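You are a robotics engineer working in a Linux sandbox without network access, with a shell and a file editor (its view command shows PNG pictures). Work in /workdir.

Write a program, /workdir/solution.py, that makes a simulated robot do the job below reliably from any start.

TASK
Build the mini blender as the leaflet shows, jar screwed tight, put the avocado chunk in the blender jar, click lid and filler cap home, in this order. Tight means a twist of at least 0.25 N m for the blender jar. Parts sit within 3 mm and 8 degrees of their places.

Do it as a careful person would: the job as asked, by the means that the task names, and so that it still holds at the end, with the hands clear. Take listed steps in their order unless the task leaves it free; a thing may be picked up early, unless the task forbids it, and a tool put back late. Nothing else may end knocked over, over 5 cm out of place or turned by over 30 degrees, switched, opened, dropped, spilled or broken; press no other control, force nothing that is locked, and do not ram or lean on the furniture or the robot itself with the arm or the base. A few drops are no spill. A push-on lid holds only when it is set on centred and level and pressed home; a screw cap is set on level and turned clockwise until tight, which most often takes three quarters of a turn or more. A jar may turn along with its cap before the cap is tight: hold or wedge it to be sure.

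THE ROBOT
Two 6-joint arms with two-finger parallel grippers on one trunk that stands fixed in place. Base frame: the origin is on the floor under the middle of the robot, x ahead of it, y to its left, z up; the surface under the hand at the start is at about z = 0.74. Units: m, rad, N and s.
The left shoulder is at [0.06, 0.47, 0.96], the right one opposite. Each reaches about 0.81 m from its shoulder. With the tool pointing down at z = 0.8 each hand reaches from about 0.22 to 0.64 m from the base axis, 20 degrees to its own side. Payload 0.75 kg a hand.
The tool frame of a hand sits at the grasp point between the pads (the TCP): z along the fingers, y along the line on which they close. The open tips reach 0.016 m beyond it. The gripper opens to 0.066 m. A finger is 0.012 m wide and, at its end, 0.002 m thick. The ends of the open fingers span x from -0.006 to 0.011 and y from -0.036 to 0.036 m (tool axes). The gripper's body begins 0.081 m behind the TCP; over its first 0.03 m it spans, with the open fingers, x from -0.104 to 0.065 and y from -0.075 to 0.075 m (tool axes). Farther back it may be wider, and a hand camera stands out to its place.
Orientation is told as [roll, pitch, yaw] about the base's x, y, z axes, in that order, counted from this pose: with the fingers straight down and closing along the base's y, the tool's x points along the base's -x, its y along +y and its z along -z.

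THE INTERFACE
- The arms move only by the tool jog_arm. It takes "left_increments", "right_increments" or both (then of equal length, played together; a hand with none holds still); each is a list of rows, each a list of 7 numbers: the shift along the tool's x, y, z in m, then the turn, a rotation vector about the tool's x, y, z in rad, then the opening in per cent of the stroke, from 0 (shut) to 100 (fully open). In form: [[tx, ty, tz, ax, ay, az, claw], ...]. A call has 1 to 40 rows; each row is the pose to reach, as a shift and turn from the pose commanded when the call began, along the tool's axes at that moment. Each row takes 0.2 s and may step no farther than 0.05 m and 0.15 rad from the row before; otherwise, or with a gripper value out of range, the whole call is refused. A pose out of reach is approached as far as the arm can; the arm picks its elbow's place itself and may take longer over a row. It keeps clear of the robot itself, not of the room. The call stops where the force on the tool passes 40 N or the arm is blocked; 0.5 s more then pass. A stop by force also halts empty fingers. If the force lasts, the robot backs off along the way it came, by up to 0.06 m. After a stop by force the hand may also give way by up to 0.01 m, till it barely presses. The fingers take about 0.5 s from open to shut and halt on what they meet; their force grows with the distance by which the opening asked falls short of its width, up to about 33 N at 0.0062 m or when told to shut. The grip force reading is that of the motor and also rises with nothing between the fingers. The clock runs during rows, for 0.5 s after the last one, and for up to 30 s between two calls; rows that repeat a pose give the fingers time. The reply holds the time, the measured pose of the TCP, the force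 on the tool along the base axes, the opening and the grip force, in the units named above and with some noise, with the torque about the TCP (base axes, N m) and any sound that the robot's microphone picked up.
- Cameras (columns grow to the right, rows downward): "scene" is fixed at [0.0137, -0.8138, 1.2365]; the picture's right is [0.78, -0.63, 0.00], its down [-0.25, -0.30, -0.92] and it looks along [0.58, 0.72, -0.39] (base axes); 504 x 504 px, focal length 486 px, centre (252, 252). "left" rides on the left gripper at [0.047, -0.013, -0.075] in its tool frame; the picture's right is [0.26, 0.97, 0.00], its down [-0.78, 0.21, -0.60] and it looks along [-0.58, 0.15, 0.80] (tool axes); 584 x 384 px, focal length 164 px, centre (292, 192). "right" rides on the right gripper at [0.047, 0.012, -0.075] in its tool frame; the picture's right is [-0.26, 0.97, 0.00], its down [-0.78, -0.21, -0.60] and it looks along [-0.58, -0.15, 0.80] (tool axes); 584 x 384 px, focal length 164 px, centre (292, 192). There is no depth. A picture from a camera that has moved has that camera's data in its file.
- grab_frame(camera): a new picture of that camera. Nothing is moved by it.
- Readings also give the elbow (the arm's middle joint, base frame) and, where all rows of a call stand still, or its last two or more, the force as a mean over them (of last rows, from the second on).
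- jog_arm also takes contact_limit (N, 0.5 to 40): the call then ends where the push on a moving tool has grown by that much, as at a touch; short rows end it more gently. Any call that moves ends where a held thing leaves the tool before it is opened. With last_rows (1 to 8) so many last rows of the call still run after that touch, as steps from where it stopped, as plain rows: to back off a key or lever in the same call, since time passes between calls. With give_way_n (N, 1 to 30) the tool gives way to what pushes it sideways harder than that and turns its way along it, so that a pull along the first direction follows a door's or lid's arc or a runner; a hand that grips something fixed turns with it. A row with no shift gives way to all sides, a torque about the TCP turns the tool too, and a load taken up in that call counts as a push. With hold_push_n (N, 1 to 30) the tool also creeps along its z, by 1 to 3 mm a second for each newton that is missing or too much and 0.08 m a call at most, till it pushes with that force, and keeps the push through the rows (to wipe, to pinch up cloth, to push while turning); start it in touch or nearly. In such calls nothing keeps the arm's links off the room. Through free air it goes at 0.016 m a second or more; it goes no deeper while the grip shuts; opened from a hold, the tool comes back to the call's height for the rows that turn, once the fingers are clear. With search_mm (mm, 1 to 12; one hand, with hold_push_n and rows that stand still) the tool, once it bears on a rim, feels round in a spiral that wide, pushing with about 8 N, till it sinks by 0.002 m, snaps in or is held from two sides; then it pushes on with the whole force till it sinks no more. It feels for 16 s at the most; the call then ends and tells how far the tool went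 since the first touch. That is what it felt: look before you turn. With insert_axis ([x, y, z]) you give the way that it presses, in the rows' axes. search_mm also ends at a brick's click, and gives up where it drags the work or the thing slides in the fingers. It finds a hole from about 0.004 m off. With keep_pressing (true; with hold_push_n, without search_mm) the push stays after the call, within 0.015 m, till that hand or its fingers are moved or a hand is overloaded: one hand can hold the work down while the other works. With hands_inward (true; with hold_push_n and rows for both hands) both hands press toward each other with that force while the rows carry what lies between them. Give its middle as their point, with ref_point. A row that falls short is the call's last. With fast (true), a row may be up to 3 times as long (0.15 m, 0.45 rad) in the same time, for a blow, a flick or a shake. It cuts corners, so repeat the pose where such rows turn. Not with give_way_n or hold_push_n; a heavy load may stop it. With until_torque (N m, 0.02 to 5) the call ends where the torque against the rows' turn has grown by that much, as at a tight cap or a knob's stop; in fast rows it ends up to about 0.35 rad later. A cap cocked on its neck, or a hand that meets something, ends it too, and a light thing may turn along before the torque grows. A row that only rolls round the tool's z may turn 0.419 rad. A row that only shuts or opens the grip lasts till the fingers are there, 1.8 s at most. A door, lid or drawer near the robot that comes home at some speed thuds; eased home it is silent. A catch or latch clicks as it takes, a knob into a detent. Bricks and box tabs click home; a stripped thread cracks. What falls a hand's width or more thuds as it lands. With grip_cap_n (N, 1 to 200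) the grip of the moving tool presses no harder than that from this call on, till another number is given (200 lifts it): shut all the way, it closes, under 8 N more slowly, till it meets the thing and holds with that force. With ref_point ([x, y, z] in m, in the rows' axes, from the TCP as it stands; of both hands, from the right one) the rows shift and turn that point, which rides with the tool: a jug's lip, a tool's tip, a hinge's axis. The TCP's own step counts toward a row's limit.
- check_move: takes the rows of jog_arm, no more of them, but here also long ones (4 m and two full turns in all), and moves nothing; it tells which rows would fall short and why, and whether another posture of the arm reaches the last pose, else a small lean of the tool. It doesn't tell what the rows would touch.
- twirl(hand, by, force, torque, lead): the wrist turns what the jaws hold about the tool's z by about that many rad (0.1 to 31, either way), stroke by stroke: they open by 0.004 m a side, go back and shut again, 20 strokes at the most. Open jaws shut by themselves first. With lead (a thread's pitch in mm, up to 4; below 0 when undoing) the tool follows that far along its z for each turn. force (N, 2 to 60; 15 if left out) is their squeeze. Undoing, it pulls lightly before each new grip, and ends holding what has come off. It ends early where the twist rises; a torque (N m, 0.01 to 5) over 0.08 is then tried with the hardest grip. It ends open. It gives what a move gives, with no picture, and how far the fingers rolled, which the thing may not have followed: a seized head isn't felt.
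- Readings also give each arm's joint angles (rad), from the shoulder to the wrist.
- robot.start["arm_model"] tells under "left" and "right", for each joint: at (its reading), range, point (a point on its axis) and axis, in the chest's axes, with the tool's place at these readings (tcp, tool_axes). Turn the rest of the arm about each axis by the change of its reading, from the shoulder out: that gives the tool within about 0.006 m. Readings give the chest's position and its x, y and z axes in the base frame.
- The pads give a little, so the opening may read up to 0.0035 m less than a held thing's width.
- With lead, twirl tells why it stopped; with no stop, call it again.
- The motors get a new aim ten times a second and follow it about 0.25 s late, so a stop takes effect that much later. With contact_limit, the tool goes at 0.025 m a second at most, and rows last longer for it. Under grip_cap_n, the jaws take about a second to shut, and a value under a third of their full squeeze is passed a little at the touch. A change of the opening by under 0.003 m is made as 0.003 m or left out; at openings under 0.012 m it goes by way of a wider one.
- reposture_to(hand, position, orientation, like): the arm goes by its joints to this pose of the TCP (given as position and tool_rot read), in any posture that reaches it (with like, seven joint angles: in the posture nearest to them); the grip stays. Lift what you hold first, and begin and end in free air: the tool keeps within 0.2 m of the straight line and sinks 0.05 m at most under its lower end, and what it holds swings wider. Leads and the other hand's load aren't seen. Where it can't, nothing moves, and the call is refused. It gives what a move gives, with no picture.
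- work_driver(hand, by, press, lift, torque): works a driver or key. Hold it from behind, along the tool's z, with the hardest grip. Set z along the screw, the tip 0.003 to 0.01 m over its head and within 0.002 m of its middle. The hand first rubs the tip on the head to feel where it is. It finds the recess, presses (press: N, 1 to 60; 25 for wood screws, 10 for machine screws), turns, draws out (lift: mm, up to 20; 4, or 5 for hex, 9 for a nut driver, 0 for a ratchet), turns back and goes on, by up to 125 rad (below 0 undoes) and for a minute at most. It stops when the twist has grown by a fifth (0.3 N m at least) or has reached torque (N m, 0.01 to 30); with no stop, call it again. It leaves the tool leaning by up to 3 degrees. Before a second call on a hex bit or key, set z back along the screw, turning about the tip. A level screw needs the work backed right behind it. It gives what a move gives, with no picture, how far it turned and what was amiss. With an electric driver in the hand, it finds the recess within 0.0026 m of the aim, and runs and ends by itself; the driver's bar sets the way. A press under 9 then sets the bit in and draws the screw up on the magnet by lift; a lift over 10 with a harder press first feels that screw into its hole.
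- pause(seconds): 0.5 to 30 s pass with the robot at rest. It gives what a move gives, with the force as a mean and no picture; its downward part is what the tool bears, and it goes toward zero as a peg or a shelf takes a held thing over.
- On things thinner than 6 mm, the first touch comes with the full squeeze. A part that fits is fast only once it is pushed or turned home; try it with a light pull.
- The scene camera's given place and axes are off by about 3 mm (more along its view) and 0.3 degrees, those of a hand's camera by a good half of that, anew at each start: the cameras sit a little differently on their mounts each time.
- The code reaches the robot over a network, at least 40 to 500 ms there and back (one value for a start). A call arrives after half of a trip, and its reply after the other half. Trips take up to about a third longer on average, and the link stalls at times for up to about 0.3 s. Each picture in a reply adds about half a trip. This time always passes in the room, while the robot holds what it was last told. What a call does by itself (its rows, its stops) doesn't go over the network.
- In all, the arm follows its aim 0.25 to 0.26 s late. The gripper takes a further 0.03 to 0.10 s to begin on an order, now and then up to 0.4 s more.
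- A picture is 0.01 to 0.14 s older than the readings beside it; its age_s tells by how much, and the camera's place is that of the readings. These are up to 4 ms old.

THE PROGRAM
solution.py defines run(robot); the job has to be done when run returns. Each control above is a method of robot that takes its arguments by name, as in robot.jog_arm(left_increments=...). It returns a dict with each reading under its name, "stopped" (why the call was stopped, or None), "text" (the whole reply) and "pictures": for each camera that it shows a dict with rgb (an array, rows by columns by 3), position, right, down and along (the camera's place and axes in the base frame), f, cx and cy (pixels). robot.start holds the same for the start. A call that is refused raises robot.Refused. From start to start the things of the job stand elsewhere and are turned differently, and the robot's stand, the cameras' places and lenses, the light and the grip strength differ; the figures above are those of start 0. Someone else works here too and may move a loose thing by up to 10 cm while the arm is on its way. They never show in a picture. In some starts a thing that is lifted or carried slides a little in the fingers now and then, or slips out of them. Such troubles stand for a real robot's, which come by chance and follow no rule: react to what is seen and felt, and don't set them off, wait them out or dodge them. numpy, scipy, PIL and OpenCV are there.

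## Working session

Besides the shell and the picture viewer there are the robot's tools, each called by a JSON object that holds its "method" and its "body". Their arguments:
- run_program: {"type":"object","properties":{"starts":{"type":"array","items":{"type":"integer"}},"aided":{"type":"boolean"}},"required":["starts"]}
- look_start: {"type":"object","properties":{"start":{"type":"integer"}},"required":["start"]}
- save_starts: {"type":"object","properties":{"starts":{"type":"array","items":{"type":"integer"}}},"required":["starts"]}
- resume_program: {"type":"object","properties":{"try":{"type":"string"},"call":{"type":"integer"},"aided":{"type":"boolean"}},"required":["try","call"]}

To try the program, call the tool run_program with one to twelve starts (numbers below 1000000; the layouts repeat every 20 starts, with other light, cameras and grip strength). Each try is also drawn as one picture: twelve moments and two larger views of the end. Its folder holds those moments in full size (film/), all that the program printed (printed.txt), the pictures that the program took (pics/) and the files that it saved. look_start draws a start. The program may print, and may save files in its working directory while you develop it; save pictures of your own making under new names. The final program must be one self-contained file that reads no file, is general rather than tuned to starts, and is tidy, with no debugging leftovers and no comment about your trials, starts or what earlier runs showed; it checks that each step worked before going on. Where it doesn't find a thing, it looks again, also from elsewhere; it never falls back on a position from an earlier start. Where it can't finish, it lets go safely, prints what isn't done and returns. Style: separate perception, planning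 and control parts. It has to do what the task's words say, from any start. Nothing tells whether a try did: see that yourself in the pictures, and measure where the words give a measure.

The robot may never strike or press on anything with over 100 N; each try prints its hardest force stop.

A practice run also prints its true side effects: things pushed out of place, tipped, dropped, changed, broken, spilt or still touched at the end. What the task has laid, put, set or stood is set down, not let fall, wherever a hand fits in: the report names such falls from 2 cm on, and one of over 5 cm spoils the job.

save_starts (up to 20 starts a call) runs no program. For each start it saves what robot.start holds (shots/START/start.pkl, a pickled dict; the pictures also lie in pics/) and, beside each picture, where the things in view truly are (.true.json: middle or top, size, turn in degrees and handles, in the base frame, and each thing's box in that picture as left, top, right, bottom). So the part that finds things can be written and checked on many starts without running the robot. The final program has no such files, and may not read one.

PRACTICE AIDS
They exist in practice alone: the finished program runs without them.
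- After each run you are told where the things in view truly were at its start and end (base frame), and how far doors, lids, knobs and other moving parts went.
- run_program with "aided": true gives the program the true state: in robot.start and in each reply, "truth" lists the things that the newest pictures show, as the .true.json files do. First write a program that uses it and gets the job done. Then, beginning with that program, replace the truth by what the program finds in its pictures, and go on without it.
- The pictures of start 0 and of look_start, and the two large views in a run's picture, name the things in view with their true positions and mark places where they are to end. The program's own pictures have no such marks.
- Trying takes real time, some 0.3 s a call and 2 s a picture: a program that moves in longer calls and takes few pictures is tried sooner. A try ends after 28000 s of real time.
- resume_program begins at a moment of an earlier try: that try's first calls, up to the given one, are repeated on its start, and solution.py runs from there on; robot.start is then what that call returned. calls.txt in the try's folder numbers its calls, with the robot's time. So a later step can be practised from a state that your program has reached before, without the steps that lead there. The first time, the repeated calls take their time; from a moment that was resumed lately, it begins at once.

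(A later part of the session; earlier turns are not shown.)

```bash
cd /workdir; cat src/c_vision.py src/d_models.py
```

```text
# ======================================================================================
# Perception: pictures, outlines and fitting
# ======================================================================================

# Colour weights whose sum is higher on a thing of that tone than on what surrounds it.
TONES = {
    "dark": (-0.33, -0.34, -0.33), "light": (0.33, 0.34, 0.33), "red": (1.0, -0.6, -0.4),
    "lime": (0.0, 1.0, -1.0), "yellow": (0.3, 0.7, -1.0), "blue": (-1.0, 0.2, 0.8),
    "pink": (0.7, -1.0, 0.3), "unblue": (1.0, -0.2, -0.8), "unlime": (0.0, -1.0, 1.0),
    "glass": (-3.0, 2.5, 0.0), "any": (0.0, 0.0, 0.0),
}

# Convex pieces that cover the finger on the tool's +y side when it is shut (mm, tool axes).
FINGER_HULLS = [
    [(7.7, 0, 16), (-1.8, 0, 16), (7.6, 2.1, 17), (-1.8, 2.1, 17), (18.5, 5, -35), (18.5, 24, -35), (-26, 7, -52),
     (-26, 22, -52)],
    [(18.5, 5, -35), (25, 6, -44), (25, 6, -56), (18.5, 26, -35), (25, 36, -44), (25, 40, -56), (-26, 7, -52),
     (-21, 8, -70), (15, 8, -72), (15, 44, -72)],
]


class View:
    """A picture and the pose of its camera."""

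    def __init__(self, data):
        self.rgb = cv2.GaussianBlur(np.asarray(data["rgb"], np.float32), (0, 0), 0.5)
        self.focal = data["f"]
        self.centre = np.array([data["cx"], data["cy"]]) - 0.5
        self.told_pose = camera_pose(data)
        self.clear = np.ones(self.rgb.shape[:2], np.uint8)

    @property
    def pose(self):
        return self.told_pose

    def pixels(self, points):
        """Where points given in the camera's axes show."""
        return self.centre + self.focal * points[..., :2] / np.maximum(points[..., 2:], 4 * MM)

    def project(self, points):
        return self.pixels(carry(inverse(self.pose), points))

    def on_level(self, pixels, height):
        """Where the rays through the pixels meet a level plane."""
        pose = self.pose
        pixels = np.reshape(pixels, (-1, 2))
        rays = np.c_[(pixels - self.centre) / self.focal, np.ones(len(pixels))] @ pose[:3, :3].T
        return pose[:3, 3] + rays * ((height - pose[2, 3]) / np.minimum(rays[:, 2], -0.02))[:, None]

    def sample(self, pixels, image=None):
        image = self.rgb if image is None else image
        grid = np.asarray(pixels, np.float32).reshape(len(pixels), -1, 2)
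        values = cv2.remap(image, grid[..., 0], grid[..., 1], cv2.INTER_LINEAR, borderMode=cv2.BORDER_REPLICATE)
        return values.reshape(np.shape(pixels)[:-1] + image.shape[2:])

    def shows(self, pixels):
        rows, columns = self.clear.shape
        at = np.rint(pixels).astype(int)
        inside = (at[..., 0] > 1) & (at[..., 0] < columns - 2) & (at[..., 1] > 1) & (at[..., 1] < rows - 2)
        return inside & (self.clear[at[..., 1].clip(0, rows - 1), at[..., 0].clip(0, columns - 1)] > 0)

    def hide(self, points, margin=2):
        """Leaves out the hull of points given in the camera's axes."""
        hull = cv2.convexHull(np.rint(self.pixels(points).clip(-3000, 3000)).astype(np.int32))
        cv2.fillConvexPoly(self.clear, hull, 0)
        cv2.polylines(self.clear, [hull], True, 0, 2 * margin)

    def plan(self, points):
        """The colours at a grid of points, and where the picture shows them."""
        local = carry(inverse(self.pose), points)
        pixels = self.pixels(local)
        return self.sample(pixels), self.shows(pixels) & (local[..., 2] > 0.5 * np.abs(local[..., 0]))


class Picture(View):
    """A picture of a hand camera with the joint readings and the opening that belong to it."""

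    def __init__(self, data, arm):
        super().__init__(data)
        self.arm = arm
        self.joints = arm.told.blend(arm.joints, self.told_pose @ inverse(arm.told_mount))
        self.width = arm.width
        self.hide_hand()

    @property
    def tool(self):
        return self.arm.chain.pose(self.joints)

    @property
    def pose(self):
        return self.tool @ self.arm.mount

    def hide_hand(self):
        self.clear[:] = 1
        for side in (1, -1):
            for hull in FINGER_HULLS:
                points = (np.array(hull) * MM + (0, self.width / 2, 0)) * (1, side, 1)
                self.hide(carry(inverse(self.arm.mount), points))
        self.clear[int(0.9 * len(self.clear)):] = 0


def camera_pose(data):
    axes = Rotation.from_matrix(np.c_[data["right"], data["down"], data["along"]]).as_matrix()
    return frame(data["position"], axes)


class Solid:
    """A profile swept round a rectangle, or round a point (all in mm).

    The profile lists (offset, height, tone) up the outside and down the inside; a tone belongs to the face
    that begins at its corner, and faces without one give no edges. Creases lists the corners whose edge
    counts even where both of its faces show.
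    """

    CELL = 0.25 * MM

    def __init__(self, profile, half=(0, 0), at=(0, 0, 0), yaw=0.0, creases=(), spacing=1.2, opaque=True):
        self.profile = np.array([corner[:2] for corner in profile], float) * MM
        self.tones = [corner[2] for corner in profile]
        self.half = np.array(half, float) * MM
        self.pose = upright(*(np.array(at, float) * MM), yaw)
        self.creases = creases
        self.spacing = spacing * MM
        self.opaque = opaque
        along = unit(np.roll(self.profile, -1, 0) - self.profile)
        self.along = along
        self.normals = np.c_[along[:, 1], -along[:, 0]]
        self.convex = np.sum(np.roll(self.normals, 1, 0) * along, 1) < 0
        self.core, self.outward = self._path()
        self.low = self.profile[:, 1].min() - self.CELL
        cells = np.rint((self.profile - (0, self.low)) / self.CELL).astype(np.int32)
        table = np.zeros((cells[:, 1].max() + 3, cells[:, 0].max() + 3), np.uint8)
        cv2.fillPoly(table, [cells], 1)
        self.table = cv2.erode(table, np.ones((5, 5), np.uint8))

    def _path(self):
        steps = int(np.clip(np.pi / 2 * self.profile[:, 0].max() / self.spacing, 4, 30))
        corners = self.half * np.array([(1, 1), (-1, 1), (-1, -1), (1, -1)])
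        core, angles = [], []
        for k, corner in enumerate(corners):
            core += [corner] * steps
            angles += list((k + (np.arange(steps) + 0.5) / steps) * np.pi / 2)
            side = corners[(k + 1) % 4] - corner
            count = int(np.linalg.norm(side) / self.spacing)
            core += [corner + side * (i + 0.5) / count for i in range(count)]
            angles += [(k + 1) * np.pi / 2] * count
        return np.array(core), np.c_[np.cos(angles), np.sin(angles)]

    def _ring(self, corner):
        offset, height = self.profile[corner % len(self.profile)]
        return np.c_[self.core + offset * self.outward, np.full(len(self.core), height)]

    def _direction(self, vector):
        return np.c_[vector[0] * self.outward, np.full(len(self.core), vector[1])]

    def corners(self):
        return carry(self.pose, np.vstack([self._ring(i)[::3] for i in range(len(self.profile))]))

    def contains(self, points):
        local = carry(inverse(self.pose), points)
        offset = np.linalg.norm(np.maximum(np.abs(local[..., :2]) - self.half, 0), axis=-1)
        rows = np.rint((local[..., 2] - self.low) / self.CELL).astype(int).clip(0, self.table.shape[0] - 1)
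        columns = np.rint(offset / self.CELL).astype(int).clip(0, self.table.shape[1] - 1)
        return self.table[rows, columns] > 0

    def edges(self, eye):
        """Rows of point, step to the next point, direction out of the toned face, and tone weights."""
        eye = carry(inverse(self.pose), eye)
        rings = [self._ring(i) for i in range(len(self.profile) + 1)]
        faces = [self._direction(normal) for normal in self.normals]
        facing = [np.sum(face * (eye - ring), 1) for face, ring in zip(faces, rings)]
        rows = [np.zeros((0, 12))]

        def add(points, steps, out, weights):
            rows.append(np.c_[points, steps, out, np.tile(weights, (len(points), 1))])

        for i, tone in enumerate(self.tones):
            ring, before = rings[i], self.tones[i - 1]
            steps = (np.roll(ring, -1, 0) - np.roll(ring, 1, 0)) / 2
            front, front_before = facing[i] > 0, facing[i - 1] > 0
            if self.convex[i] and self.profile[i, 0] > 0:
                for chosen, shown in ((front & ~front_before, tone), (front_before & ~front, before)):
                    if shown:
                        add(ring[chosen], steps[chosen], (faces[i] + faces[i - 1])[chosen], TONES[shown])
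            if i in self.creases:
                chosen = front & front_before
                weights = np.subtract(TONES[before or "any"], TONES[tone or "any"])
                add(ring[chosen], steps[chosen], self._direction(self.along[i])[chosen], weights)
            if tone and self.normals[i, 0] > 0.1:
                for k in np.nonzero(front != np.roll(front, 1))[0]:
                    share = facing[i][k] / (facing[i][k] - facing[i][k - 1])
                    low, high = (r[k] + share * (r[k - 1] - r[k]) for r in (ring, rings[i + 1]))
                    count = max(1, int(np.linalg.norm(high - low) / self.spacing))
                    points = low + np.outer((np.arange(count) + 0.5) / count, high - low)
                    add(points, np.tile((high - low) / count, (count, 1)), np.tile(faces[i][k], (count, 1)),
                        TONES[tone])
        rows = np.vstack(rows)
        axes = self.pose[:3, :3].T
        return np.c_[carry(self.pose, rows[:, :3]), rows[:, 3:6] @ axes, rows[:, 6:9] @ axes, rows[:, 9:]]


class Stroke:
    """A straight edge (mm) with a toned face on the side away from `out`."""

    opaque = False

    def __init__(self, start, end, out, tone, count=30):
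        start, end = np.array(start, float) * MM, np.array(end, float) * MM
        points = start + np.outer((np.arange(count) + 0.5) / count, end - start)
        self.rows = np.c_[points, np.tile(np.r_[(end - start) / count, out, TONES[tone]], (count, 1))]

    def corners(self):
        return self.rows[:, :3]

    def edges(self, eye):
        return self.rows


class Hoop(Stroke):
    """A level circle (mm) with a toned face inside it, or outside it."""

    def __init__(self, radius, height, tone, inside=True, count=80):
        angles = np.arange(count) * 2 * np.pi / count
        out = np.c_[np.cos(angles), np.sin(angles), np.zeros(count)]
        self.rows = np.c_[(radius * out + height * UP) * MM, np.cross(UP, out) * radius * MM * angles[1],
                          out if inside else -out, np.tile(TONES[tone], (count, 1))]


class Tube:
    """A straight round bar (mm)."""

    opaque = True

    def __init__(self, start, end, radius, tone):
        self.start, self.end, self.radius, self.tone = np.array(start) * MM, np.array(end) * MM, radius * MM, tone
        self.length = np.linalg.norm(self.end - self.start)
        self.along = (self.end - self.start) / self.length

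    def corners(self):
        spikes = 1.3 * self.radius * np.vstack([np.eye(3), -np.eye(3)])
        return np.vstack([self.start + spikes, self.end + spikes])

    def contains(self, points):
        nearest = self.start + np.clip((points - self.start) @ self.along, 0, self.length)[..., None] * self.along
        return np.linalg.norm(points - nearest, axis=-1) < self.radius - 0.4 * MM

    def edges(self, eye):
        steps = np.arange(2 * MM, self.length - MM, 1.5 * MM)
        out = unit(np.cross(self.along, eye - self.start))
        return np.array([np.r_[self.start + step * self.along + side * self.radius * out, 1.5 * MM * self.along,
                               side * out, TONES[self.tone]] for step in steps for side in (1, -1)])


def visible_edges(shape, eye, screens=()):
    """The edges of a list of solids that neither they nor the screens hide from the eye."""
    rows = np.vstack([solid.edges(eye) for solid in shape])
    depths = np.r_[np.arange(1, 20, 1.0), np.arange(20, 90, 2.5)] * MM
    rays = rows[:, None, :3] + unit(eye - rows[:, :3])[:, None] * depths[:, None]
    hidden = np.zeros(len(rows), bool)
    for solid in [*shape, *screens]:
        if solid.opaque:
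            hidden |= solid.contains(rays).any(1)
    return rows[~hidden]


def edge_strength(colours, weights, gap):
    """The step of each row of colours in its tone, as a share of the brightness there."""
    steps = colours[:, :-gap] - colours[:, gap:]
    toned = np.einsum("ijk,ik->ij", steps, weights)
    plain = np.linalg.norm(steps, axis=2) / np.sqrt(3)
    return np.where(np.abs(weights).sum(1, keepdims=True) > 0, toned, plain)


class Sighting:
    """A shape in a picture; `place` maps the unknowns of a fit to the shape's pose in the camera's axes."""

    def __init__(self, picture, shape, place, screens=(), masked=True, jitter=(0.25 * MM, 0.06 * DEG)):
        self.picture, self.shape, self.place = picture, shape, place
        self.screens, self.masked = screens, masked
        self.firmness = np.diag(np.repeat(jitter, 3) ** -2.0)

    def outline(self, pose):
        """Points, pixels, outward normals, tone weights and shares of the edges that should show."""
        picture = self.picture
        rows = visible_edges(self.shape, inverse(pose)[:3, 3], self.screens)
        points = carry(pose, rows[:, :3])
        pixels = picture.pixels(points)
        steps = picture.pixels(points + rows[:, 3:6] @ pose[:3, :3].T) - pixels
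        normals = unit(steps[:, ::-1] * (1, -1))
        out = picture.pixels(points + MM * rows[:, 6:9] @ pose[:3, :3].T) - pixels
        normals *= np.sign(np.sum(normals * out, 1))[:, None]
        keep = (points[:, 2] > 15 * MM) & (np.linalg.norm(points, axis=1) < 0.5)
        if self.masked:
            keep &= picture.shows(pixels)
        shares = np.minimum(np.linalg.norm(steps, axis=1) / 2.5, 1)
        return rows[keep, :3], pixels[keep], normals[keep], rows[keep, 9:], shares[keep]

    def match(self, pose, reach):
        """Looks for each edge across its expected place."""
        self.points, pixels, self.normals, weights, self.shares = self.outline(pose)
        self.found, self.trust = pixels, np.zeros(len(pixels))
        if not len(pixels):
            return
        stride = 0.5 if reach < 9 else 1.0
        gap = 3
        count = int(np.ceil(reach / stride)) + 2
        across = (np.arange(2 * count + gap + 1) - count - gap / 2) * stride
        lines = pixels[:, None] + self.normals[:, None] * across[:, None]
        colours = self.picture.sample(lines)
        strength = edge_strength(colours, weights, gap)
        offsets = across[:-gap] + gap * stride / 2
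        peak = np.zeros(strength.shape, bool)
        peak[:, 1:-1] = (strength[:, 1:-1] >= strength[:, :-2]) & (strength[:, 1:-1] > strength[:, 2:])
        if self.masked:
            shown = self.picture.shows(lines)
            peak &= shown[:, :-gap] & shown[:, gap:]
        merit = np.where(peak, strength, 0) * np.exp(-0.5 * (offsets / reach) ** 2)
        best = merit.argmax(1).clip(1, len(offsets) - 2)
        index = np.arange(len(best))
        before, top, after = (strength[index, best + k] for k in (-1, 0, 1))
        fraction = (0.5 * (after - before) / np.maximum(2 * top - before - after, 1e-6)).clip(-1, 1)
        self.found = pixels + self.normals * (offsets[best] + fraction * stride)[:, None]
        contrast = top / (6 + 0.08 * colours[index, best + 1].mean(1))
        self.trust = np.where(merit[index, best] > 0, np.clip(contrast - 0.25, 0, 1), 0)

    def misses(self, pose):
        return np.sum((self.picture.pixels(carry(pose, self.points)) - self.found) * self.normals, 1)

    def equations(self, pose, spread):
        """Normal equations for a twist of the shape, softened by the jitter of the picture's pose."""
        points = carry(pose, self.points)
        scale = self.picture.focal / points[:, 2:]
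        slope = scale * np.c_[self.normals, -np.sum(self.normals * points[:, :2], 1) / points[:, 2]]
        slope = np.c_[slope, np.cross(points - pose[:3, 3], slope)]
        misses = self.misses(pose)
        weights = self.shares * self.trust / (1 + (misses / spread) ** 2) ** 2 / max(spread, 0.6) ** 2
        matrix, vector = slope.T @ (slope * weights[:, None]), slope.T @ (weights * misses)
        soften = self.firmness @ np.linalg.inv(matrix + self.firmness)
        return soften @ matrix, soften @ vector


class Fit:
    """Adjusts unknowns, each expected within its spread of zero, until the outlines lie on the pictures' edges."""

    def __init__(self, sightings, spreads, reaches=(6, 4, 2.5, 1.5)):
        spreads = np.array(spreads, float)
        scaled = np.zeros(len(spreads))
        for reach in reaches:
            slopes = []
            for sighting in sightings:
                pose = sighting.place(scaled * spreads)
                sighting.match(pose, reach)
                slopes.append(np.array([twist_between(pose, sighting.place((scaled + step) * spreads))
                                        for step in 1e-3 * np.eye(len(spreads))]).T / 1e-3)
            for spread in (reach, 0.7 * reach, 0.5 * reach, 0.5 * reach):
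                matrix, vector = np.eye(len(spreads)), scaled.copy()
                for sighting, slope in zip(sightings, slopes):
                    own_matrix, own_vector = sighting.equations(sighting.place(scaled * spreads), spread)
                    matrix += slope.T @ own_matrix @ slope
                    vector += slope.T @ own_vector
                scaled -= np.linalg.solve(matrix, vector)
        self.sightings = sightings
        self.values = scaled * spreads
        self.doubts = np.sqrt(np.diag(np.linalg.inv(matrix))) * spreads
        self.expected = sum(s.shares.sum() for s in sightings)
        self.matched = sum(np.sum(s.shares * np.minimum(2 * s.trust, 1) * (np.abs(s.misses(s.place(self.values))) < 1))
                           for s in sightings)
        self.support = self.matched / max(self.expected, 1.0)


class Mark:
    """The rim of a level face (mm): a rectangle with rounded corners, or a circle, of one tone."""

    def __init__(self, radius, height, tone, half=(0, 0), at=(0, 0), yaw=0.0, weight=1.0):
        rim = Solid([(0, 0, None), (radius, 0, None), (0, 1, None)], half, spacing=0.5)
        axes = turn((0, 0, yaw))[:2, :2].T
        self.points = (rim.core + radius * MM * rim.outward) @ axes + np.array(at) * MM
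        self.normals = rim.outward @ axes
        lengths = np.linalg.norm(self.points - np.roll(self.points, 1, 0), axis=1)
        self.weights = weight * lengths / lengths.sum()
        self.height, self.tone = height * MM, tone

    def kernels(self, yaw, cell):
        axes = turn((0, 0, yaw))[:2, :2].T
        cells, normals = np.rint(self.points @ axes / cell).astype(int), self.normals @ axes
        if self.tone == "any":
            normals = np.c_[normals[:, 0] ** 2 - normals[:, 1] ** 2, 2 * normals[:, 0] * normals[:, 1]]
        middle = np.abs(cells).max()
        kernels = np.zeros((2 * middle + 1, 2 * middle + 1, 2), np.float32)
        np.add.at(kernels, (cells[:, 1] + middle, cells[:, 0] + middle), normals * self.weights[:, None])
        return kernels


def edge_field(views, points, tone):
    """The outward direction of the edges of a tone over a level grid, as agreed on by the views."""
    total, count = np.zeros(points.shape[:2] + (2,), np.float32), np.zeros(points.shape[:2], np.float32)
    for view in views:
        colours, shown = view.plan(points)
        shown = cv2.erode(shown.astype(np.uint8), np.ones((3, 3), np.uint8))
        colours = cv2.GaussianBlur(colours, (0, 0), 0.9)
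        scale = 8 * (0.8 + 0.012 * colours.mean(2, keepdims=True))
        across, along = (cv2.Sobel(colours, -1, *order) / scale for order in ((1, 0), (0, 1)))
        if tone == "any":
            field = np.dstack([(across ** 2 - along ** 2).mean(2), 2 * (across * along).mean(2)])
            field /= 1 + (across ** 2 + along ** 2).mean(2, keepdims=True)
        else:
            field = -np.dstack([across @ np.float32(TONES[tone]), along @ np.float32(TONES[tone])])
            field /= np.sqrt(1 + np.sum(field ** 2, 2, keepdims=True))
        total += field * shown[..., None]
        count += shown
    return total / np.maximum(count, 1)[..., None]


def search(views, marks, centre, radius, floor, yaws=(0.0,), cell=MM, count=4):
    """The upright poses near the centre where the marks fit best, with their scores; floor gives the heights."""
    margin = max(np.linalg.norm(mark.points, axis=1).max() for mark in marks)
    steps = np.arange(-radius - margin, radius + margin, cell)
    grid = np.dstack(np.meshgrid(centre[0] + steps, centre[1] + steps))
    heights = floor(grid)
    fields = {key: edge_field(views, np.dstack([grid, heights + key[0]]), key[1])
              for key in {(mark.height, mark.tone) for mark in marks}}
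    scores = np.zeros((len(yaws),) + heights.shape, np.float32)
    for score, yaw in zip(scores, yaws):
        for mark in marks:
            field, kernels = fields[mark.height, mark.tone], mark.kernels(yaw, cell)
            for k in (0, 1):
                score += cv2.filter2D(field[..., k], -1, kernels[..., k], borderType=cv2.BORDER_CONSTANT)
    best = scores.max(0) / sum(mark.weights.sum() for mark in marks)
    best[np.linalg.norm(grid - centre[:2], axis=2) > radius] = -1
    found = []
    for _ in range(count):
        at = np.unravel_index(best.argmax(), best.shape)
        if best[at] > 0:
            found.append((best[at], upright(*grid[at], heights[at], yaws[scores[:, at[0], at[1]].argmax()])))
        best[np.linalg.norm(grid - grid[at], axis=2) < 0.8 * margin] = -1
    return found


# ======================================================================================
# Perception: what the things look like (mm; each stands on the origin of its own frame)
# ======================================================================================

def finger_strokes(width):
    """The straight stretches of the fingers' outline, in the tool's axes."""
    edges = [((8.5, 3.85, 13.1), (16.9, 20.6, -27.4), (1, 1, 0), 30),
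             ((-3.33, 0.65, 11.0), (-22.4, 5.85, -42.2), (-1, -1, 0), 40),
             ((5.3, 0.22, 15.9), (0.6, 0.14, 15.7), (0, -1, 1), 4)]
    shift = np.array([0, width / 2 / MM, 0])
    return [Stroke((start + shift) * side, (end + shift) * side, out * side, "dark", count)
            for side in np.array([(1, 1, 1), (1, -1, 1)]) for start, end, out, count in edges]


class Model:
    """A kind of thing: its solids, the marks to search for, its extent, and the turn after which it looks alike."""

    def __init__(self, name, shape, marks, radius, height, period=0.0):
        self.name, self.shape, self.marks = name, shape, marks
        self.radius, self.height, self.period = radius * MM, height * MM, period * DEG

    @property
    def yaws(self):
        return np.arange(0, self.period, 1.6 * MM / self.radius + 5 * DEG) if self.period else [0.0]


def block(half, low, high, tone, at, yaw=0.0, side=None, **options):
    """A small box whose top face has the tone."""
    return Solid([(0, low, None), (0.3, low, side), (0.3, high, tone), (0, high, None)], np.subtract(half, 0.3),
                 (*at, 0), yaw, creases=() if side else (2,), **options)


def tray(tone, rim):
    shape = Solid([(13.5, 4, tone), (15, rim, tone), (12, rim, None), (0, 4, None)], (120, 100), spacing=4,
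                  opaque=False)
    return Model(tone + " tray", [shape], [Mark(15, rim, tone, (120, 100))], 180, 12, 180)


TRAYS = [tray("blue", 13.0), tray("pink", 11.0)]
TRAY_HALF = np.array([0.135, 0.115])
KNOB_SHAFT = -79.0
SPOKES = [(11 * np.array([np.cos(k * np.pi / 2), np.sin(k * np.pi / 2)]), k * np.pi / 2) for k in range(4)]

BASE = Model("blender base", [
    Solid([(0, 0, None), (59.7, 0, "dark"), (59.7, 11.6, "dark"), (57.3, 11.61, "lime"), (56.8, 20, "lime"),
           (54.1, 36, "lime"), (51, 52, "lime"), (43.6, 70.4, "dark"), (41, 72, "dark"), (37.9, 72.01, "dark"),
           (37.9, 83.3, "dark"), (32, 83.3, "light"), (30.3, 81.6, None), (30.3, 72.6, "light"), (0, 72.6, None)],
          creases=(3, 7, 12, 13), spacing=2.5),
    Solid([(0, 1, None), (13.4, 1, "lime"), (13.4, 24.9, "lime"), (0, 24.9, None)], (17.35, 13.1), (-70.75, 0, 0),
          spacing=2)],
    [Mark(43.6, 70.4, "unlime"), Mark(13.4, 24.9, "lime", (17.35, 13.1), (-70.75, 0))], 60, 84, 360)
COUPLING = Model("drive coupling", [
    Solid([(3.45, 0, None), (14, 0, "dark"), (14, 11, "dark"), (8, 11, "light"), (3.45, 11, None)], creases=(4,))],
    [Mark(14, 9, "dark"), Mark(3.45, 11, "dark", weight=0.3)], 14, 14)
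KNOB = Model("speed knob", [
    Solid([(0, 0, None), (13.65, 0, None), (13.65, 16.3, "any"), (0, 16.3, None)], creases=(2,)),
    block((1.55, 6.2), 16.3, 16.6, "red", (0, 7.4), spacing=0.8, opaque=False)],
    [Mark(13.65, 16.3, "any"), Mark(0.3, 16.6, "red", (1.25, 5.9), (0, 7.4))], 15, 16, 360)
COLLAR = Model("jar collar", [
    Solid([(17.25, 18, None), (26.4, 18, None), (26.4, 0, None), (29.5, 0, None), (29.5, 34.3, "dark"),
           (26.4, 34.3, None), (26.4, 20.2, "dark"), (17.25, 20.2, None)], creases=(4,), spacing=2),
    *[block((3.8, 4.4), 0, 11, "dark", (0, 32.35 * side), side="dark") for side in (1, -1)]],
    [Mark(29.5, 34.3, "dark"), Mark(17.25, 20.2, "light", weight=0.4),
     *[Mark(0.5, 11, "dark", (3.3, 3.9), (0, 32.35 * side), weight=0.15) for side in (1, -1)]], 37, 35, 180)
PLATE = Model("spindle plate", [
    Solid([(0, 0, None), (25.3, 0, None), (25.3, 7, "any"), (7.4, 7, None), (7.4, 16, "any"),
           (2.3, 16, None), (2.3, 26.5, "any"), (0, 26.5, None)], creases=(2, 3), spacing=1.5)],
    [Mark(25.3, 7, "any"), Mark(7.4, 12, "any", weight=0.5)], 25, 26)
RING = Model("sealing ring", [
    Solid([(19.45, 0, None), (24.95, 0, None), (24.95, 5.5, "red"), (19.45, 5.5, None)], spacing=2)],
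    [Mark(24.95, 5, "red"), Mark(19.45, 5, "blue")], 25, 5)
BEATER = Model("beater", [
    Solid([(0, 0, None), (6.8, 0, None), (6.8, 15, "light"), (0, 15, None)], creases=(2,), spacing=1),
    *[block((5.85, 1.8), 1, 4.3, "light", at, yaw, spacing=1) for at, yaw in SPOKES]],
    [Mark(6.6, 15, "light"), *[Mark(0.3, 4.3, "light", (5.2, 1.6), at, yaw, 0.5) for at, yaw in SPOKES]], 17.5, 16, 90)
LID = Model("jar lid", [
    Solid([(12.5, 0, None), (33, 0, None), (33, 6, None), (38.3, 6, "dark"), (38.3, 9.2, "dark"), (19.15, 9.2, None),
           (19.15, 22.8, "any"), (15.5, 22.8, "any"), (12.5, 22.8, None)], creases=(8,), spacing=2)],
    [Mark(38.3, 9.2, "dark"), Mark(12.5, 22.8, "any", weight=0.3)], 38.5, 23)
CAP = Model("filler cap", [
    Solid([(0, 0, None), (14.9, 0, None), (14.9, 18.6, "yellow"), (0, 18.6, None)], creases=(2,))],
    [Mark(15, 17, "yellow")], 15, 20)
```

```bash
cd /workdir; cat src/e_scene.py src/f_plan.py dev/x_common.py dev/x_mech.py dev/x3.py dev/build.py
```

```text
# ======================================================================================
# Perception: the work place
# ======================================================================================

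def level_floor(points):
    return np.full(np.shape(points)[:-1], TABLE_Z)


def find_trays(view):
    """Rough poses of the two trays in the picture of the fixed camera."""
    poses = []
    for model, side in zip(TRAYS, (1, -1)):
        found = search([view], model.marks, np.array([0.45, 0.22 * side]), 0.25, level_floor,
                       np.arange(-45, 46, 3) * DEG, 5 * MM, 1)
        if not found:
            raise Setback(f"the {model.name} is not in sight")
        poses.append(found[0][1])
    return poses


def calibrate(arms, pictures, trays, reaches):
    """Fits joint offsets, camera mounts, the robot's stand and the trays' poses to the trays' and fingers' outlines."""
    own = [0.01, 0.008, 0.008, 0.04, 0.04, 0.06] + [2.5 * MM] * 3 + [0.2 * DEG] * 3
    spreads = own * len(arms) + [8 * MM, 8 * MM, 2 * DEG] * len(trays) + [5 * MM, 0.6 * DEG, 0.6 * DEG]

    def chain(values, arm):
        stand = nudged(frame(TABLE_Z * UP), np.r_[0, 0, values[-3:], 0]) @ frame(-TABLE_Z * UP)
        return arm.chain.adjusted(stand, values[12 * arms.index(arm):][:6])

    def mount(values, arm):
        return nudged(arm.mount, values[12 * arms.index(arm) + 6:][:6])

    def tray_pose(values, k):
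        x, y, yaw = values[12 * len(arms) + 3 * k:][:3]
        return nudged(trays[k], np.array([x, y, 0, 0, 0, yaw]))

    def tray_sighting(picture, k):
        return Sighting(picture, TRAYS[k].shape, lambda values: inverse(
            chain(values, picture.arm).pose(picture.joints) @ mount(values, picture.arm)) @ tray_pose(values, k))

    def finger_sighting(picture):
        return Sighting(picture, finger_strokes(picture.width), lambda values: inverse(mount(values, picture.arm)),
                        masked=False, jitter=(0.1 * MM, 0.02 * DEG))

    sightings = [tray_sighting(picture, k) for picture in pictures for k in range(len(trays))]
    for arm in arms:
        sightings += [finger_sighting(picture) for picture in pictures if picture.arm is arm][:3]
    fit = Fit(sightings, spreads, reaches)
    poses = [tray_pose(fit.values, k) for k in range(len(trays))]
    for arm in arms:
        arm.chain, arm.mount = chain(fit.values, arm), mount(fit.values, arm)
    for picture in pictures:
        picture.hide_hand()
    return poses, fit.support


class Bench:
    """Where the trays and the things are believed to be."""

    def __init__(self, trays):
        self.trays = trays
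        self.poses = {}

    def inset(self, points):
        """How far inside the rim of a tray the points lie."""
        points = np.asarray(points)[..., :2]
        return np.max([np.min(TRAY_HALF - np.abs((points - tray[:2, 3]) @ tray[:2, :2]), axis=-1)
                       for tray in self.trays], axis=0)

    def floor(self, points):
        return np.where(self.inset(points) > 0, TRAY_Z, TABLE_Z)


def measure(model, pose, pictures, spreads=(3 * MM, 0.7 * MM, 0.3 * DEG), screens=(), reaches=(6, 4, 2.5, 1.5)):
    """The pose near the given one that fits the pictures, and the share of the outline that shows there."""
    shift, lift, lean = spreads
    views = [inverse(picture.pose) for picture in pictures]
    sightings = [Sighting(picture, model.shape, lambda values, view=view: view @ nudged(pose, values), screens)
                 for picture, view in zip(pictures, views)]
    fit = Fit(sightings, (shift, shift, lift, lean, lean, (8 if model.period else 0.01) * DEG), reaches)
    return nudged(pose, fit.values), fit.support


def measure_held(model, grip, picture, spreads=(1.5 * MM, 2 * DEG), reaches=(6, 4, 2.5, 1.5)):
    """The pose of a held thing in the tool's axes, near the given one, and the share of its outline that shows."""
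    shift, swing = spreads
    view = inverse(picture.arm.mount)
    sighting = Sighting(picture, model.shape, lambda values: view @ nudged(grip, values), jitter=(0.1 * MM, 0.02 * DEG))
    fit = Fit([sighting], (shift, shift, shift, swing / 2, swing, swing), reaches)
    return nudged(grip, fit.values), fit.support


# ======================================================================================
# Planning: grasps and room for the hand
# ======================================================================================

TIP = np.array([2.9, 0.0, 16.0]) * MM  # the middle of the fingertips, in the tool's axes


def hand_pose(tip, heading, tilt):
    axes = tool_axes(heading, tilt)
    return frame(tip - axes @ TIP, axes)


def hand_points(width):
    """Points spread over the fingers, the camera and the gripper's body, in the tool's axes."""
    shares = np.linspace(0, 1, 7)[:, None]
    edges = [((7.7, 2, 16), (25, 36, -50)), ((-1.8, 2, 16), (-26, 22, -52))]
    finger = np.vstack([np.add(start, shares * np.subtract(end, start)) for start, end in edges])
    finger = finger * MM + (0, width / 2, 0)
    body = np.reshape(np.meshgrid(np.linspace(-104, 65, 9), np.linspace(-75, 75, 8), (-81, -115, -150)), (3, -1)).T
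    camera = np.reshape(np.meshgrid((35, 55, 75), (-35, 0, 35), (-66, -90)), (3, -1)).T
    return np.vstack([finger, finger * (1, -1, 1), body * MM, camera * MM])


def room(pose, points, posts):
    """The least distance between points that ride on the pose and upright posts (x, y, radius, top)."""
    points, posts = carry(pose, points), np.reshape(posts, (-1, 4))
    aside = np.linalg.norm(points[:, None, :2] - posts[:, :2], axis=2) - posts[:, 2]
    return np.maximum(aside, points[:, 2:] - posts[:, 3]).min(initial=1.0)


def bearing(arm, point):
    """The heading from the arm's shoulder to a point."""
    return np.arctan2(point[1] - arm.chain.shoulder[1], point[0] - arm.chain.shoulder[0])


def merit(arm, pose, points, posts, hover=40 * MM):
    """How well a pose suits the arm: room for the hand, reach to spare, and a wrist near the middle of its roll."""
    spare = LONGEST_STRETCH - max(arm.chain.stretch(pose), arm.chain.stretch(raised(pose, hover)))
    roll = abs(wrap(yaw_of(pose @ frame(axes=FINGERS_DOWN)) - bearing(arm, pose[:3, 3])))
    if spare < 3 * MM or roll > 160 * DEG:
        return -np.inf
    return min(room(pose, points, posts) / (10 * MM), 1.0) * 4 + min(spare / (15 * MM), 1.0) - 0.3 * roll


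def outstretched(arm, point, roll=0.0, tilt=0.0):
    """The pose at the point, rolled about the fingers, that leans outward no more than the reach demands."""
    for lean in np.arange(tilt, 60 * DEG, 5 * DEG):
        pose = frame(point, tool_axes(bearing(arm, point), lean) @ turn((0, 0, -roll)))
        if arm.chain.stretch(pose) < LONGEST_STRETCH - 8 * MM and arm.chain.posture(pose) is not None:
            return pose
    return None
import pickle, time
np.set_printoptions(precision=1,suppress=True,linewidth=200)
NAMES={'drive coupling':COUPLING,'speed knob':KNOB,'jar collar':COLLAR,'spindle plate':PLATE,'sealing ring':RING,'blunt beater':BEATER,'jar lid':LID,'filler cap':CAP,'mini blender base':BASE}
LOG=dict(pics=[],calls=[]); TRUTH={}; TAG=['']
def truth_of(rep): return {t['name']:t for t in rep.get('truth',[]) if 'centre' in t}
class Proxy:
    Refused=None
    def __init__(s,robot,start=None,n=0): s._r=robot; s.start=start or robot.start; s.n=n; s.Refused=robot.Refused; TRUTH.update(truth_of(robot.start))
    def __getattr__(s,k):
        f=getattr(s._r,k)
        def g(**kw):
            s.n+=1; rep=f(**kw); TRUTH.update(truth_of(rep))
            LOG['calls'].append((s.n,TAG[0],k,kw,{a:b for a,b in rep.items() if a not in('pictures','truth')}))
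            if rep.get('stopped'): print('  [%d] stopped: %s'%(s.n,str(rep['stopped'])[:150]))
            snd=[l for l in rep['text'].split('\n') if 'sound' in l.lower() or 'heard' in l.lower()]
            if snd: print('  [%d] %s'%(s.n,snd[0][:100]))
            s.last=rep; return rep
        return g
def arm_state(a): return dict(chain=dict(a.chain.__dict__),mount=a.mount,trim=a.trim.copy(),aim=a.aim,claw=a.claw,reply={k:v for k,v in a.reply.items() if k not in('pictures','truth')})
def set_state(a,s):
    a.chain=copy.copy(a.chain); a.chain.__dict__.update(s['chain']); a.mount=s['mount']; a.trim=s['trim']; a.aim=s['aim']; a.claw=s['claw']; a._read(s['reply'])
_look=Arm.look
def look(a):
    p=_look(a); d=dict(a.robot.last['pictures'][a.side]); d['rgb']=np.asarray(d['rgb'],np.uint8)
    p.truth=truth_of(a.robot.last); p.index=len(LOG['pics']); LOG['pics'].append(dict(n=a.robot.n,tag=TAG[0],side=a.side,data=d,arm=arm_state(a),truth=p.truth)); return p
Arm.look=look
def dump(robot):
    LOG['start']=robot.start; pickle.dump(LOG,open('log.pkl','wb'))
def checkpoint(name,robot,arms,bench,**extra):
    pickle.dump(dict(n=robot.n,start=robot.start,arms=[arm_state(a) for a in arms],trays=bench.trays,poses={m.name:p for m,p in bench.poses.items()},extra=extra),open('cp_%s.pkl'%name,'wb')); print('CP',name,robot.n)
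def restore(robot,path):
    c=pickle.load(open('/workdir/runs/'+path,'rb')); robot=Proxy(robot,c['start'],c['n']); arms=[Arm(robot,h) for h in('left','right')]
    for a,s in zip(arms,c['arms']): set_state(a,s)
    M={m.name:m for m in globals().values() if isinstance(m,Model)}
    bench=Bench(c['trays']); bench.poses={M[k]:p for k,p in c['poses'].items()}
    return robot,arms,bench,c['extra']
def show(T): return '%s yaw %.1f lean %.1f'%(1000*T[:3,3],yaw_of(T)/DEG,lean_of(T)/DEG)
def err(a,T): e=twist_between(T,a.pose); return '%s %s'%(1000*e[:3],e[3:]/DEG)
def park(a): a.travel(frame(a.chain.shoulder+(0.27,0,0.02),tool_axes(0,0)),0.97)
SURVEY=[((0.04,0,0.19),0,0),((0.07,0.05,0.16),50,15),((-0.02,-0.1,0.2),-60,0),((-0.08,0,0.16),100,0),((0.07,0,0.16),-110,10),((-0.1,0.03,0.2),0,30),((-0.05,0.08,0.16),150,0)]
def survey(robot):
    arms=[Arm(robot,h) for h in('left','right')]; TAG[0]='survey'
    trays=find_trays(View(robot.start['pictures']['scene']))
    pics=[Picture(robot.start['pictures'][a.side],a) for a in arms]
    for a in arms: a.anchor()
    park(arms[1])
    for a,tray,sg in zip(arms,trays,(1,-1)):
        for d,roll,tilt in SURVEY:
            P=outstretched(a,tray[:3,3]+np.multiply(d,(1,sg,1)),sg*roll*DEG,tilt*DEG)
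            if P is not None: a.swing(P); pics.append(a.look())
        park(a)
    trays,s=calibrate(arms,pics,trays,(40,30,20,12,8)); trays,s=calibrate(arms,pics,trays,(6,4,2.5,1.5))
    bench=Bench(trays); shift=trays[0][:2,3]-TRUTH['blue drying tray']['centre'][:2]; print('cal %.2f'%s,len(pics),shift*1000,[1000*(a.chain.shoulder-a.told.shoulder) for a in arms][0])
    for n,m in NAMES.items():
        t=TRUTH[n]; bench.poses[m]=upright(*(shift+t['centre'][:2]+np.array([0.021*(m is BASE),0])),bench.floor(t['centre']),(t['yaw']+90)*DEG)
    return arms,bench
def posts(bench,but):
    return [(*p[:2,3],m.radius,p[2,3]+m.height) for m,p in bench.poses.items() if m not in but]
def relook(a,bench,m,hide=None,**kw):
    p=a.look()
    if hide is not None: p.hide(carry(inverse(a.mount),hide))
    P,s=measure(m,bench.poses[m],[p],**kw); print('  see',m.name,'%.2f'%s,1000*twist_between(bench.poses[m],P)[:3],'%.1f'%(wrap(yaw_of(P)-yaw_of(bench.poses[m]))/DEG),'lean %.1f'%(lean_of(P)/DEG)); bench.poses[m]=P; return p
def drag(arms,bench):
    TAG[0]='drag'; B=bench.poses[BASE]; a=arms[0] if B[1,3]>0 else arms[1]
    def grip(tilt): B=bench.poses[BASE]; return hand_pose(carry(B,(-0.080,0,0.008)),yaw_of(B),tilt)
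    tilt=next(t for t in np.arange(15,60,5)*DEG if a.chain.stretch(raised(grip(t),0.06))<0.588)
    a.travel(raised(grip(tilt),0.07),0.9); relook(a,bench,BASE,reaches=(12,8,4,2,1.5))
    a.move(raised(grip(tilt),0.03)); a.move(grip(tilt),0.01); a.settle(grip(tilt),1.5*MM); a.set_fingers(0); print('width',a.width,a.squeeze)
    B=bench.poses[BASE]; goal=upright(bench.trays[0][0,3]-0.135+0.06,B[1,3]+np.clip(0.06-B[1,3],0,0.03),B[2,3]); held=inverse(a.pose)@B
    T=goal@inverse(held); a.haul(T); print('drag err',err(a,T),a.force)
    a.rest(); bench.poses[BASE]=a.pose@held; a.set_fingers(STROKE); a.move(raised(a.pose,0.07)); relook(a,bench,BASE); print(TRUTH['mini blender base'])
    if a is arms[1]: park(a)
def choose(a,bench,m,goal,tipz,width,offset=0.0):
    S=bench.poses[m]; pts=hand_points(width); po=posts(bench,[m]); pg=posts(bench,[m,BASE]); best=(-np.inf,)
    turns=np.arange(0,2*np.pi-0.01,m.period if m in(KNOB,COLLAR) else 15*DEG)
    for tilt in np.arange(0,61,5)*DEG:
        if best[0]>10-tilt/DEG*0.1: break
        for h in bearing(a,S[:3,3])+np.arange(-150,151,15)*DEG:
            P=hand_pose(S[:3,3]+(tipz+4.7*MM*np.sin(tilt))*UP+offset*np.array([-np.sin(h),np.cos(h),0]),h,tilt); v=merit(a,P,pts,po)
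            if v==-np.inf: continue
            G=inverse(S)@P; w,t=max((merit(a,goal@upright(0,0,0,t)@G,pts,pg),t) for t in turns)
            if v+w-tilt/DEG*0.1>best[0]: best=(v+w-tilt/DEG*0.1,P,t,h,tilt)
    print('grasp',m.name,'merit %.1f heading %.0f tilt %.0f turn %.0f'%(best[0],best[3]/DEG,best[4]/DEG,best[2]/DEG)); return best[1],best[2]
def pick(a,bench,m,goal,tipz,width,close=0,squeeze=200,offset=0.0,high=0.9):
    TAG[0]='pick '+m.name; P,t=choose(a,bench,m,goal,tipz,width,offset); S=bench.poses[m]; 
    if a.claw<99: a.set_fingers(STROKE)
    up=max(0.035,m.height-tipz+0.02)
    a.travel(raised(P,up),high); relook(a,bench,m,reaches=(12,8,4,2,1.5)); S1=bench.poses[m]
    P=frame(P[:3,3]+S1[:3,3]-S[:3,3],P[:3,:3])
    if width<STROKE: a.set_fingers(width)
    a.move(raised(P,0.006),0.01); a.settle(raised(P,0.006),1.0*MM); a.move(P,0.004); ok=a.settle(P,1.0*MM,3); print('  at grasp',err(a,P),ok)
    a.set_fingers(close,squeeze); grip=inverse(a.pose)@S1; print('  width %.1f squeeze %.1f'%(a.width*1000,a.squeeze))
    a.move(raised(a.pose,0.04),0.01); g2,s=measure_held(m,grip,a.look()); e=twist_between(grip,g2); print('  held %.2f'%s,1000*e[:3],e[3:]/DEG,'at',1000*g2[:3,3])
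    if offset==0: grip[:3,3]-=np.array([0,grip[1,3],0])*(close==0)
    return grip,t
def corners(m,grip): return carry(grip,np.vstack([s.corners() for s in m.shape]))
def hover(a,bench,m,grip,seat,t,gap,high=0.92):
    TAG[0]='hover '+m.name
    def target():
        B=bench.poses[BASE]; return upright(*B[:3,3],yaw_of(B))@seat@upright(0,0,0,t)@inverse(grip)
    a.travel(raised(target(),gap+0.02),high); relook(a,bench,BASE,hide=corners(m,grip))
    a.move(raised(target(),gap),0.008); a.settle(raised(target(),gap)); relook(a,bench,BASE,hide=corners(m,grip),spreads=(1*MM,0.5*MM,0.3*DEG),reaches=(3,2,1.5))
    ok=a.settle(raised(target(),gap)); print('  hover',err(a,raised(target(),gap)),ok); return target()
def where(a,bench,grip): return '%-20s'%(1000*(inverse(bench.poses[BASE])@a.pose@grip)[:3,3])
def tru(a,name,rel=True):
    a.look(); t=TRUTH[name]; b=TRUTH['mini blender base']; y=(b['yaw']+90)*DEG; ax=np.array(b['centre'][:2])+0.021*np.array([np.cos(y),np.sin(y)])
    return 'TRUE %s z %s yaw %.0f tilt %s'%(1000*(t['centre'][:2]-ax),np.rint(1000*(np.array(t['foot_top_z'])-TABLE_Z)),t['yaw']-b['yaw'],t['tilt'])

def descend(a,bench,grip,T,name,zs,forces=(),every=1):
    TAG[0]='press '+name
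    for k,z in enumerate(zs):
        a.move(raised(T,z*MM),0.003,free=False); print(' z',z,where(a,bench,grip)[:20],'F%.0f'%a.force[2],tru(a,name) if k%every==0 else '')
        if a.force[2]>12: break
    for f in forces:
        a.play([a.bear(a.joints,(0,0,-f))]*3); print(' f',f,where(a,bench,grip)[:20],'F%.0f'%a.force[2],tru(a,name))
def letgo(a,name,width):
    a.rest(); a.set_fingers(width); a.move(raised(a.pose,0.035),0.01); print(' free',tru(a,name))
def thumb(a,bench,name,point,width,forces,tilt=5):
    TAG[0]='thumb '+name; B=bench.poses[BASE]; a.set_fingers(width); P=hand_pose(carry(B,point),bearing(a,B[:3,3]),tilt*DEG); a.move(raised(P,0.008)); a.settle(raised(P,0.008)); a.move(raised(P,-0.001),0.003,free=False)
    for f in forces:
        a.play([a.bear(a.joints,(0,0,-f))]*3); print(' t',f,1000*carry(inverse(B)@a.pose,TIP),'F%.0f'%a.force[2],tru(a,name))
    a.rest(); a.move(raised(a.pose,0.03))

def from_truth(bench,n):
    t=TRUTH[n]; shift=bench.trays[0][:2,3]-TRUTH['blue drying tray']['centre'][:2]; bench.poses[NAMES[n]]=upright(*(shift+t['centre'][:2]),bench.floor(t['centre']),(t['yaw']+90)*DEG)
def run(robot):
    robot,arms,bench,ex=restore(robot,'015_start0/cp_plate.pkl'); a=arms[0]; TRUTH.update(truth_of(robot.start)); TRUTH['speed knob']=dict(centre=[0.451,0.421,0.748],yaw=-85); from_truth(bench,'speed knob')
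    try:
        for m,n,seat,tipz,width,close,gap,zs,fs in [(KNOB,'speed knob',upright(-0.079,0,0.025),4,0.05,0,0.015,(11,8,5),(10,20,28)),
              (RING,'sealing ring',upright(0,0,0.094),0.8,0.024,0.0335,0.022,(16,12,8,4,1),(5,)),(BEATER,'blunt beater',upright(0,0,0.103),6,0.04,0,0.016,(12,9,6,3),(10,20,28))]:
            grip,t=pick(a,bench,m,bench.poses[BASE]@seat,tipz*MM,width,close)
            T=hover(a,bench,m,grip,seat,t,gap); checkpoint('hover_'+n.split()[1],robot,arms,bench,grip=grip,T=T)
            descend(a,bench,grip,T,n,zs,fs); bench.poses[m]=a.pose@grip; letgo(a,n,a.width+0.012 if close==0 else 0.024)
            checkpoint(n.split()[1],robot,arms,bench)
    finally: dump(robot)
import sys,glob
parts=sorted(glob.glob('/workdir/src/[a-y]_*.py'))
txt=''.join(open(p).read() for p in parts)
open('/workdir/dev/lib.py','w').write(txt)
if len(sys.argv)>1:
    extra=''.join('\n\n'+open(p).read() for p in sys.argv[1:] if p!='final')
    open('/workdir/solution.py','w').write(txt+extra)
```

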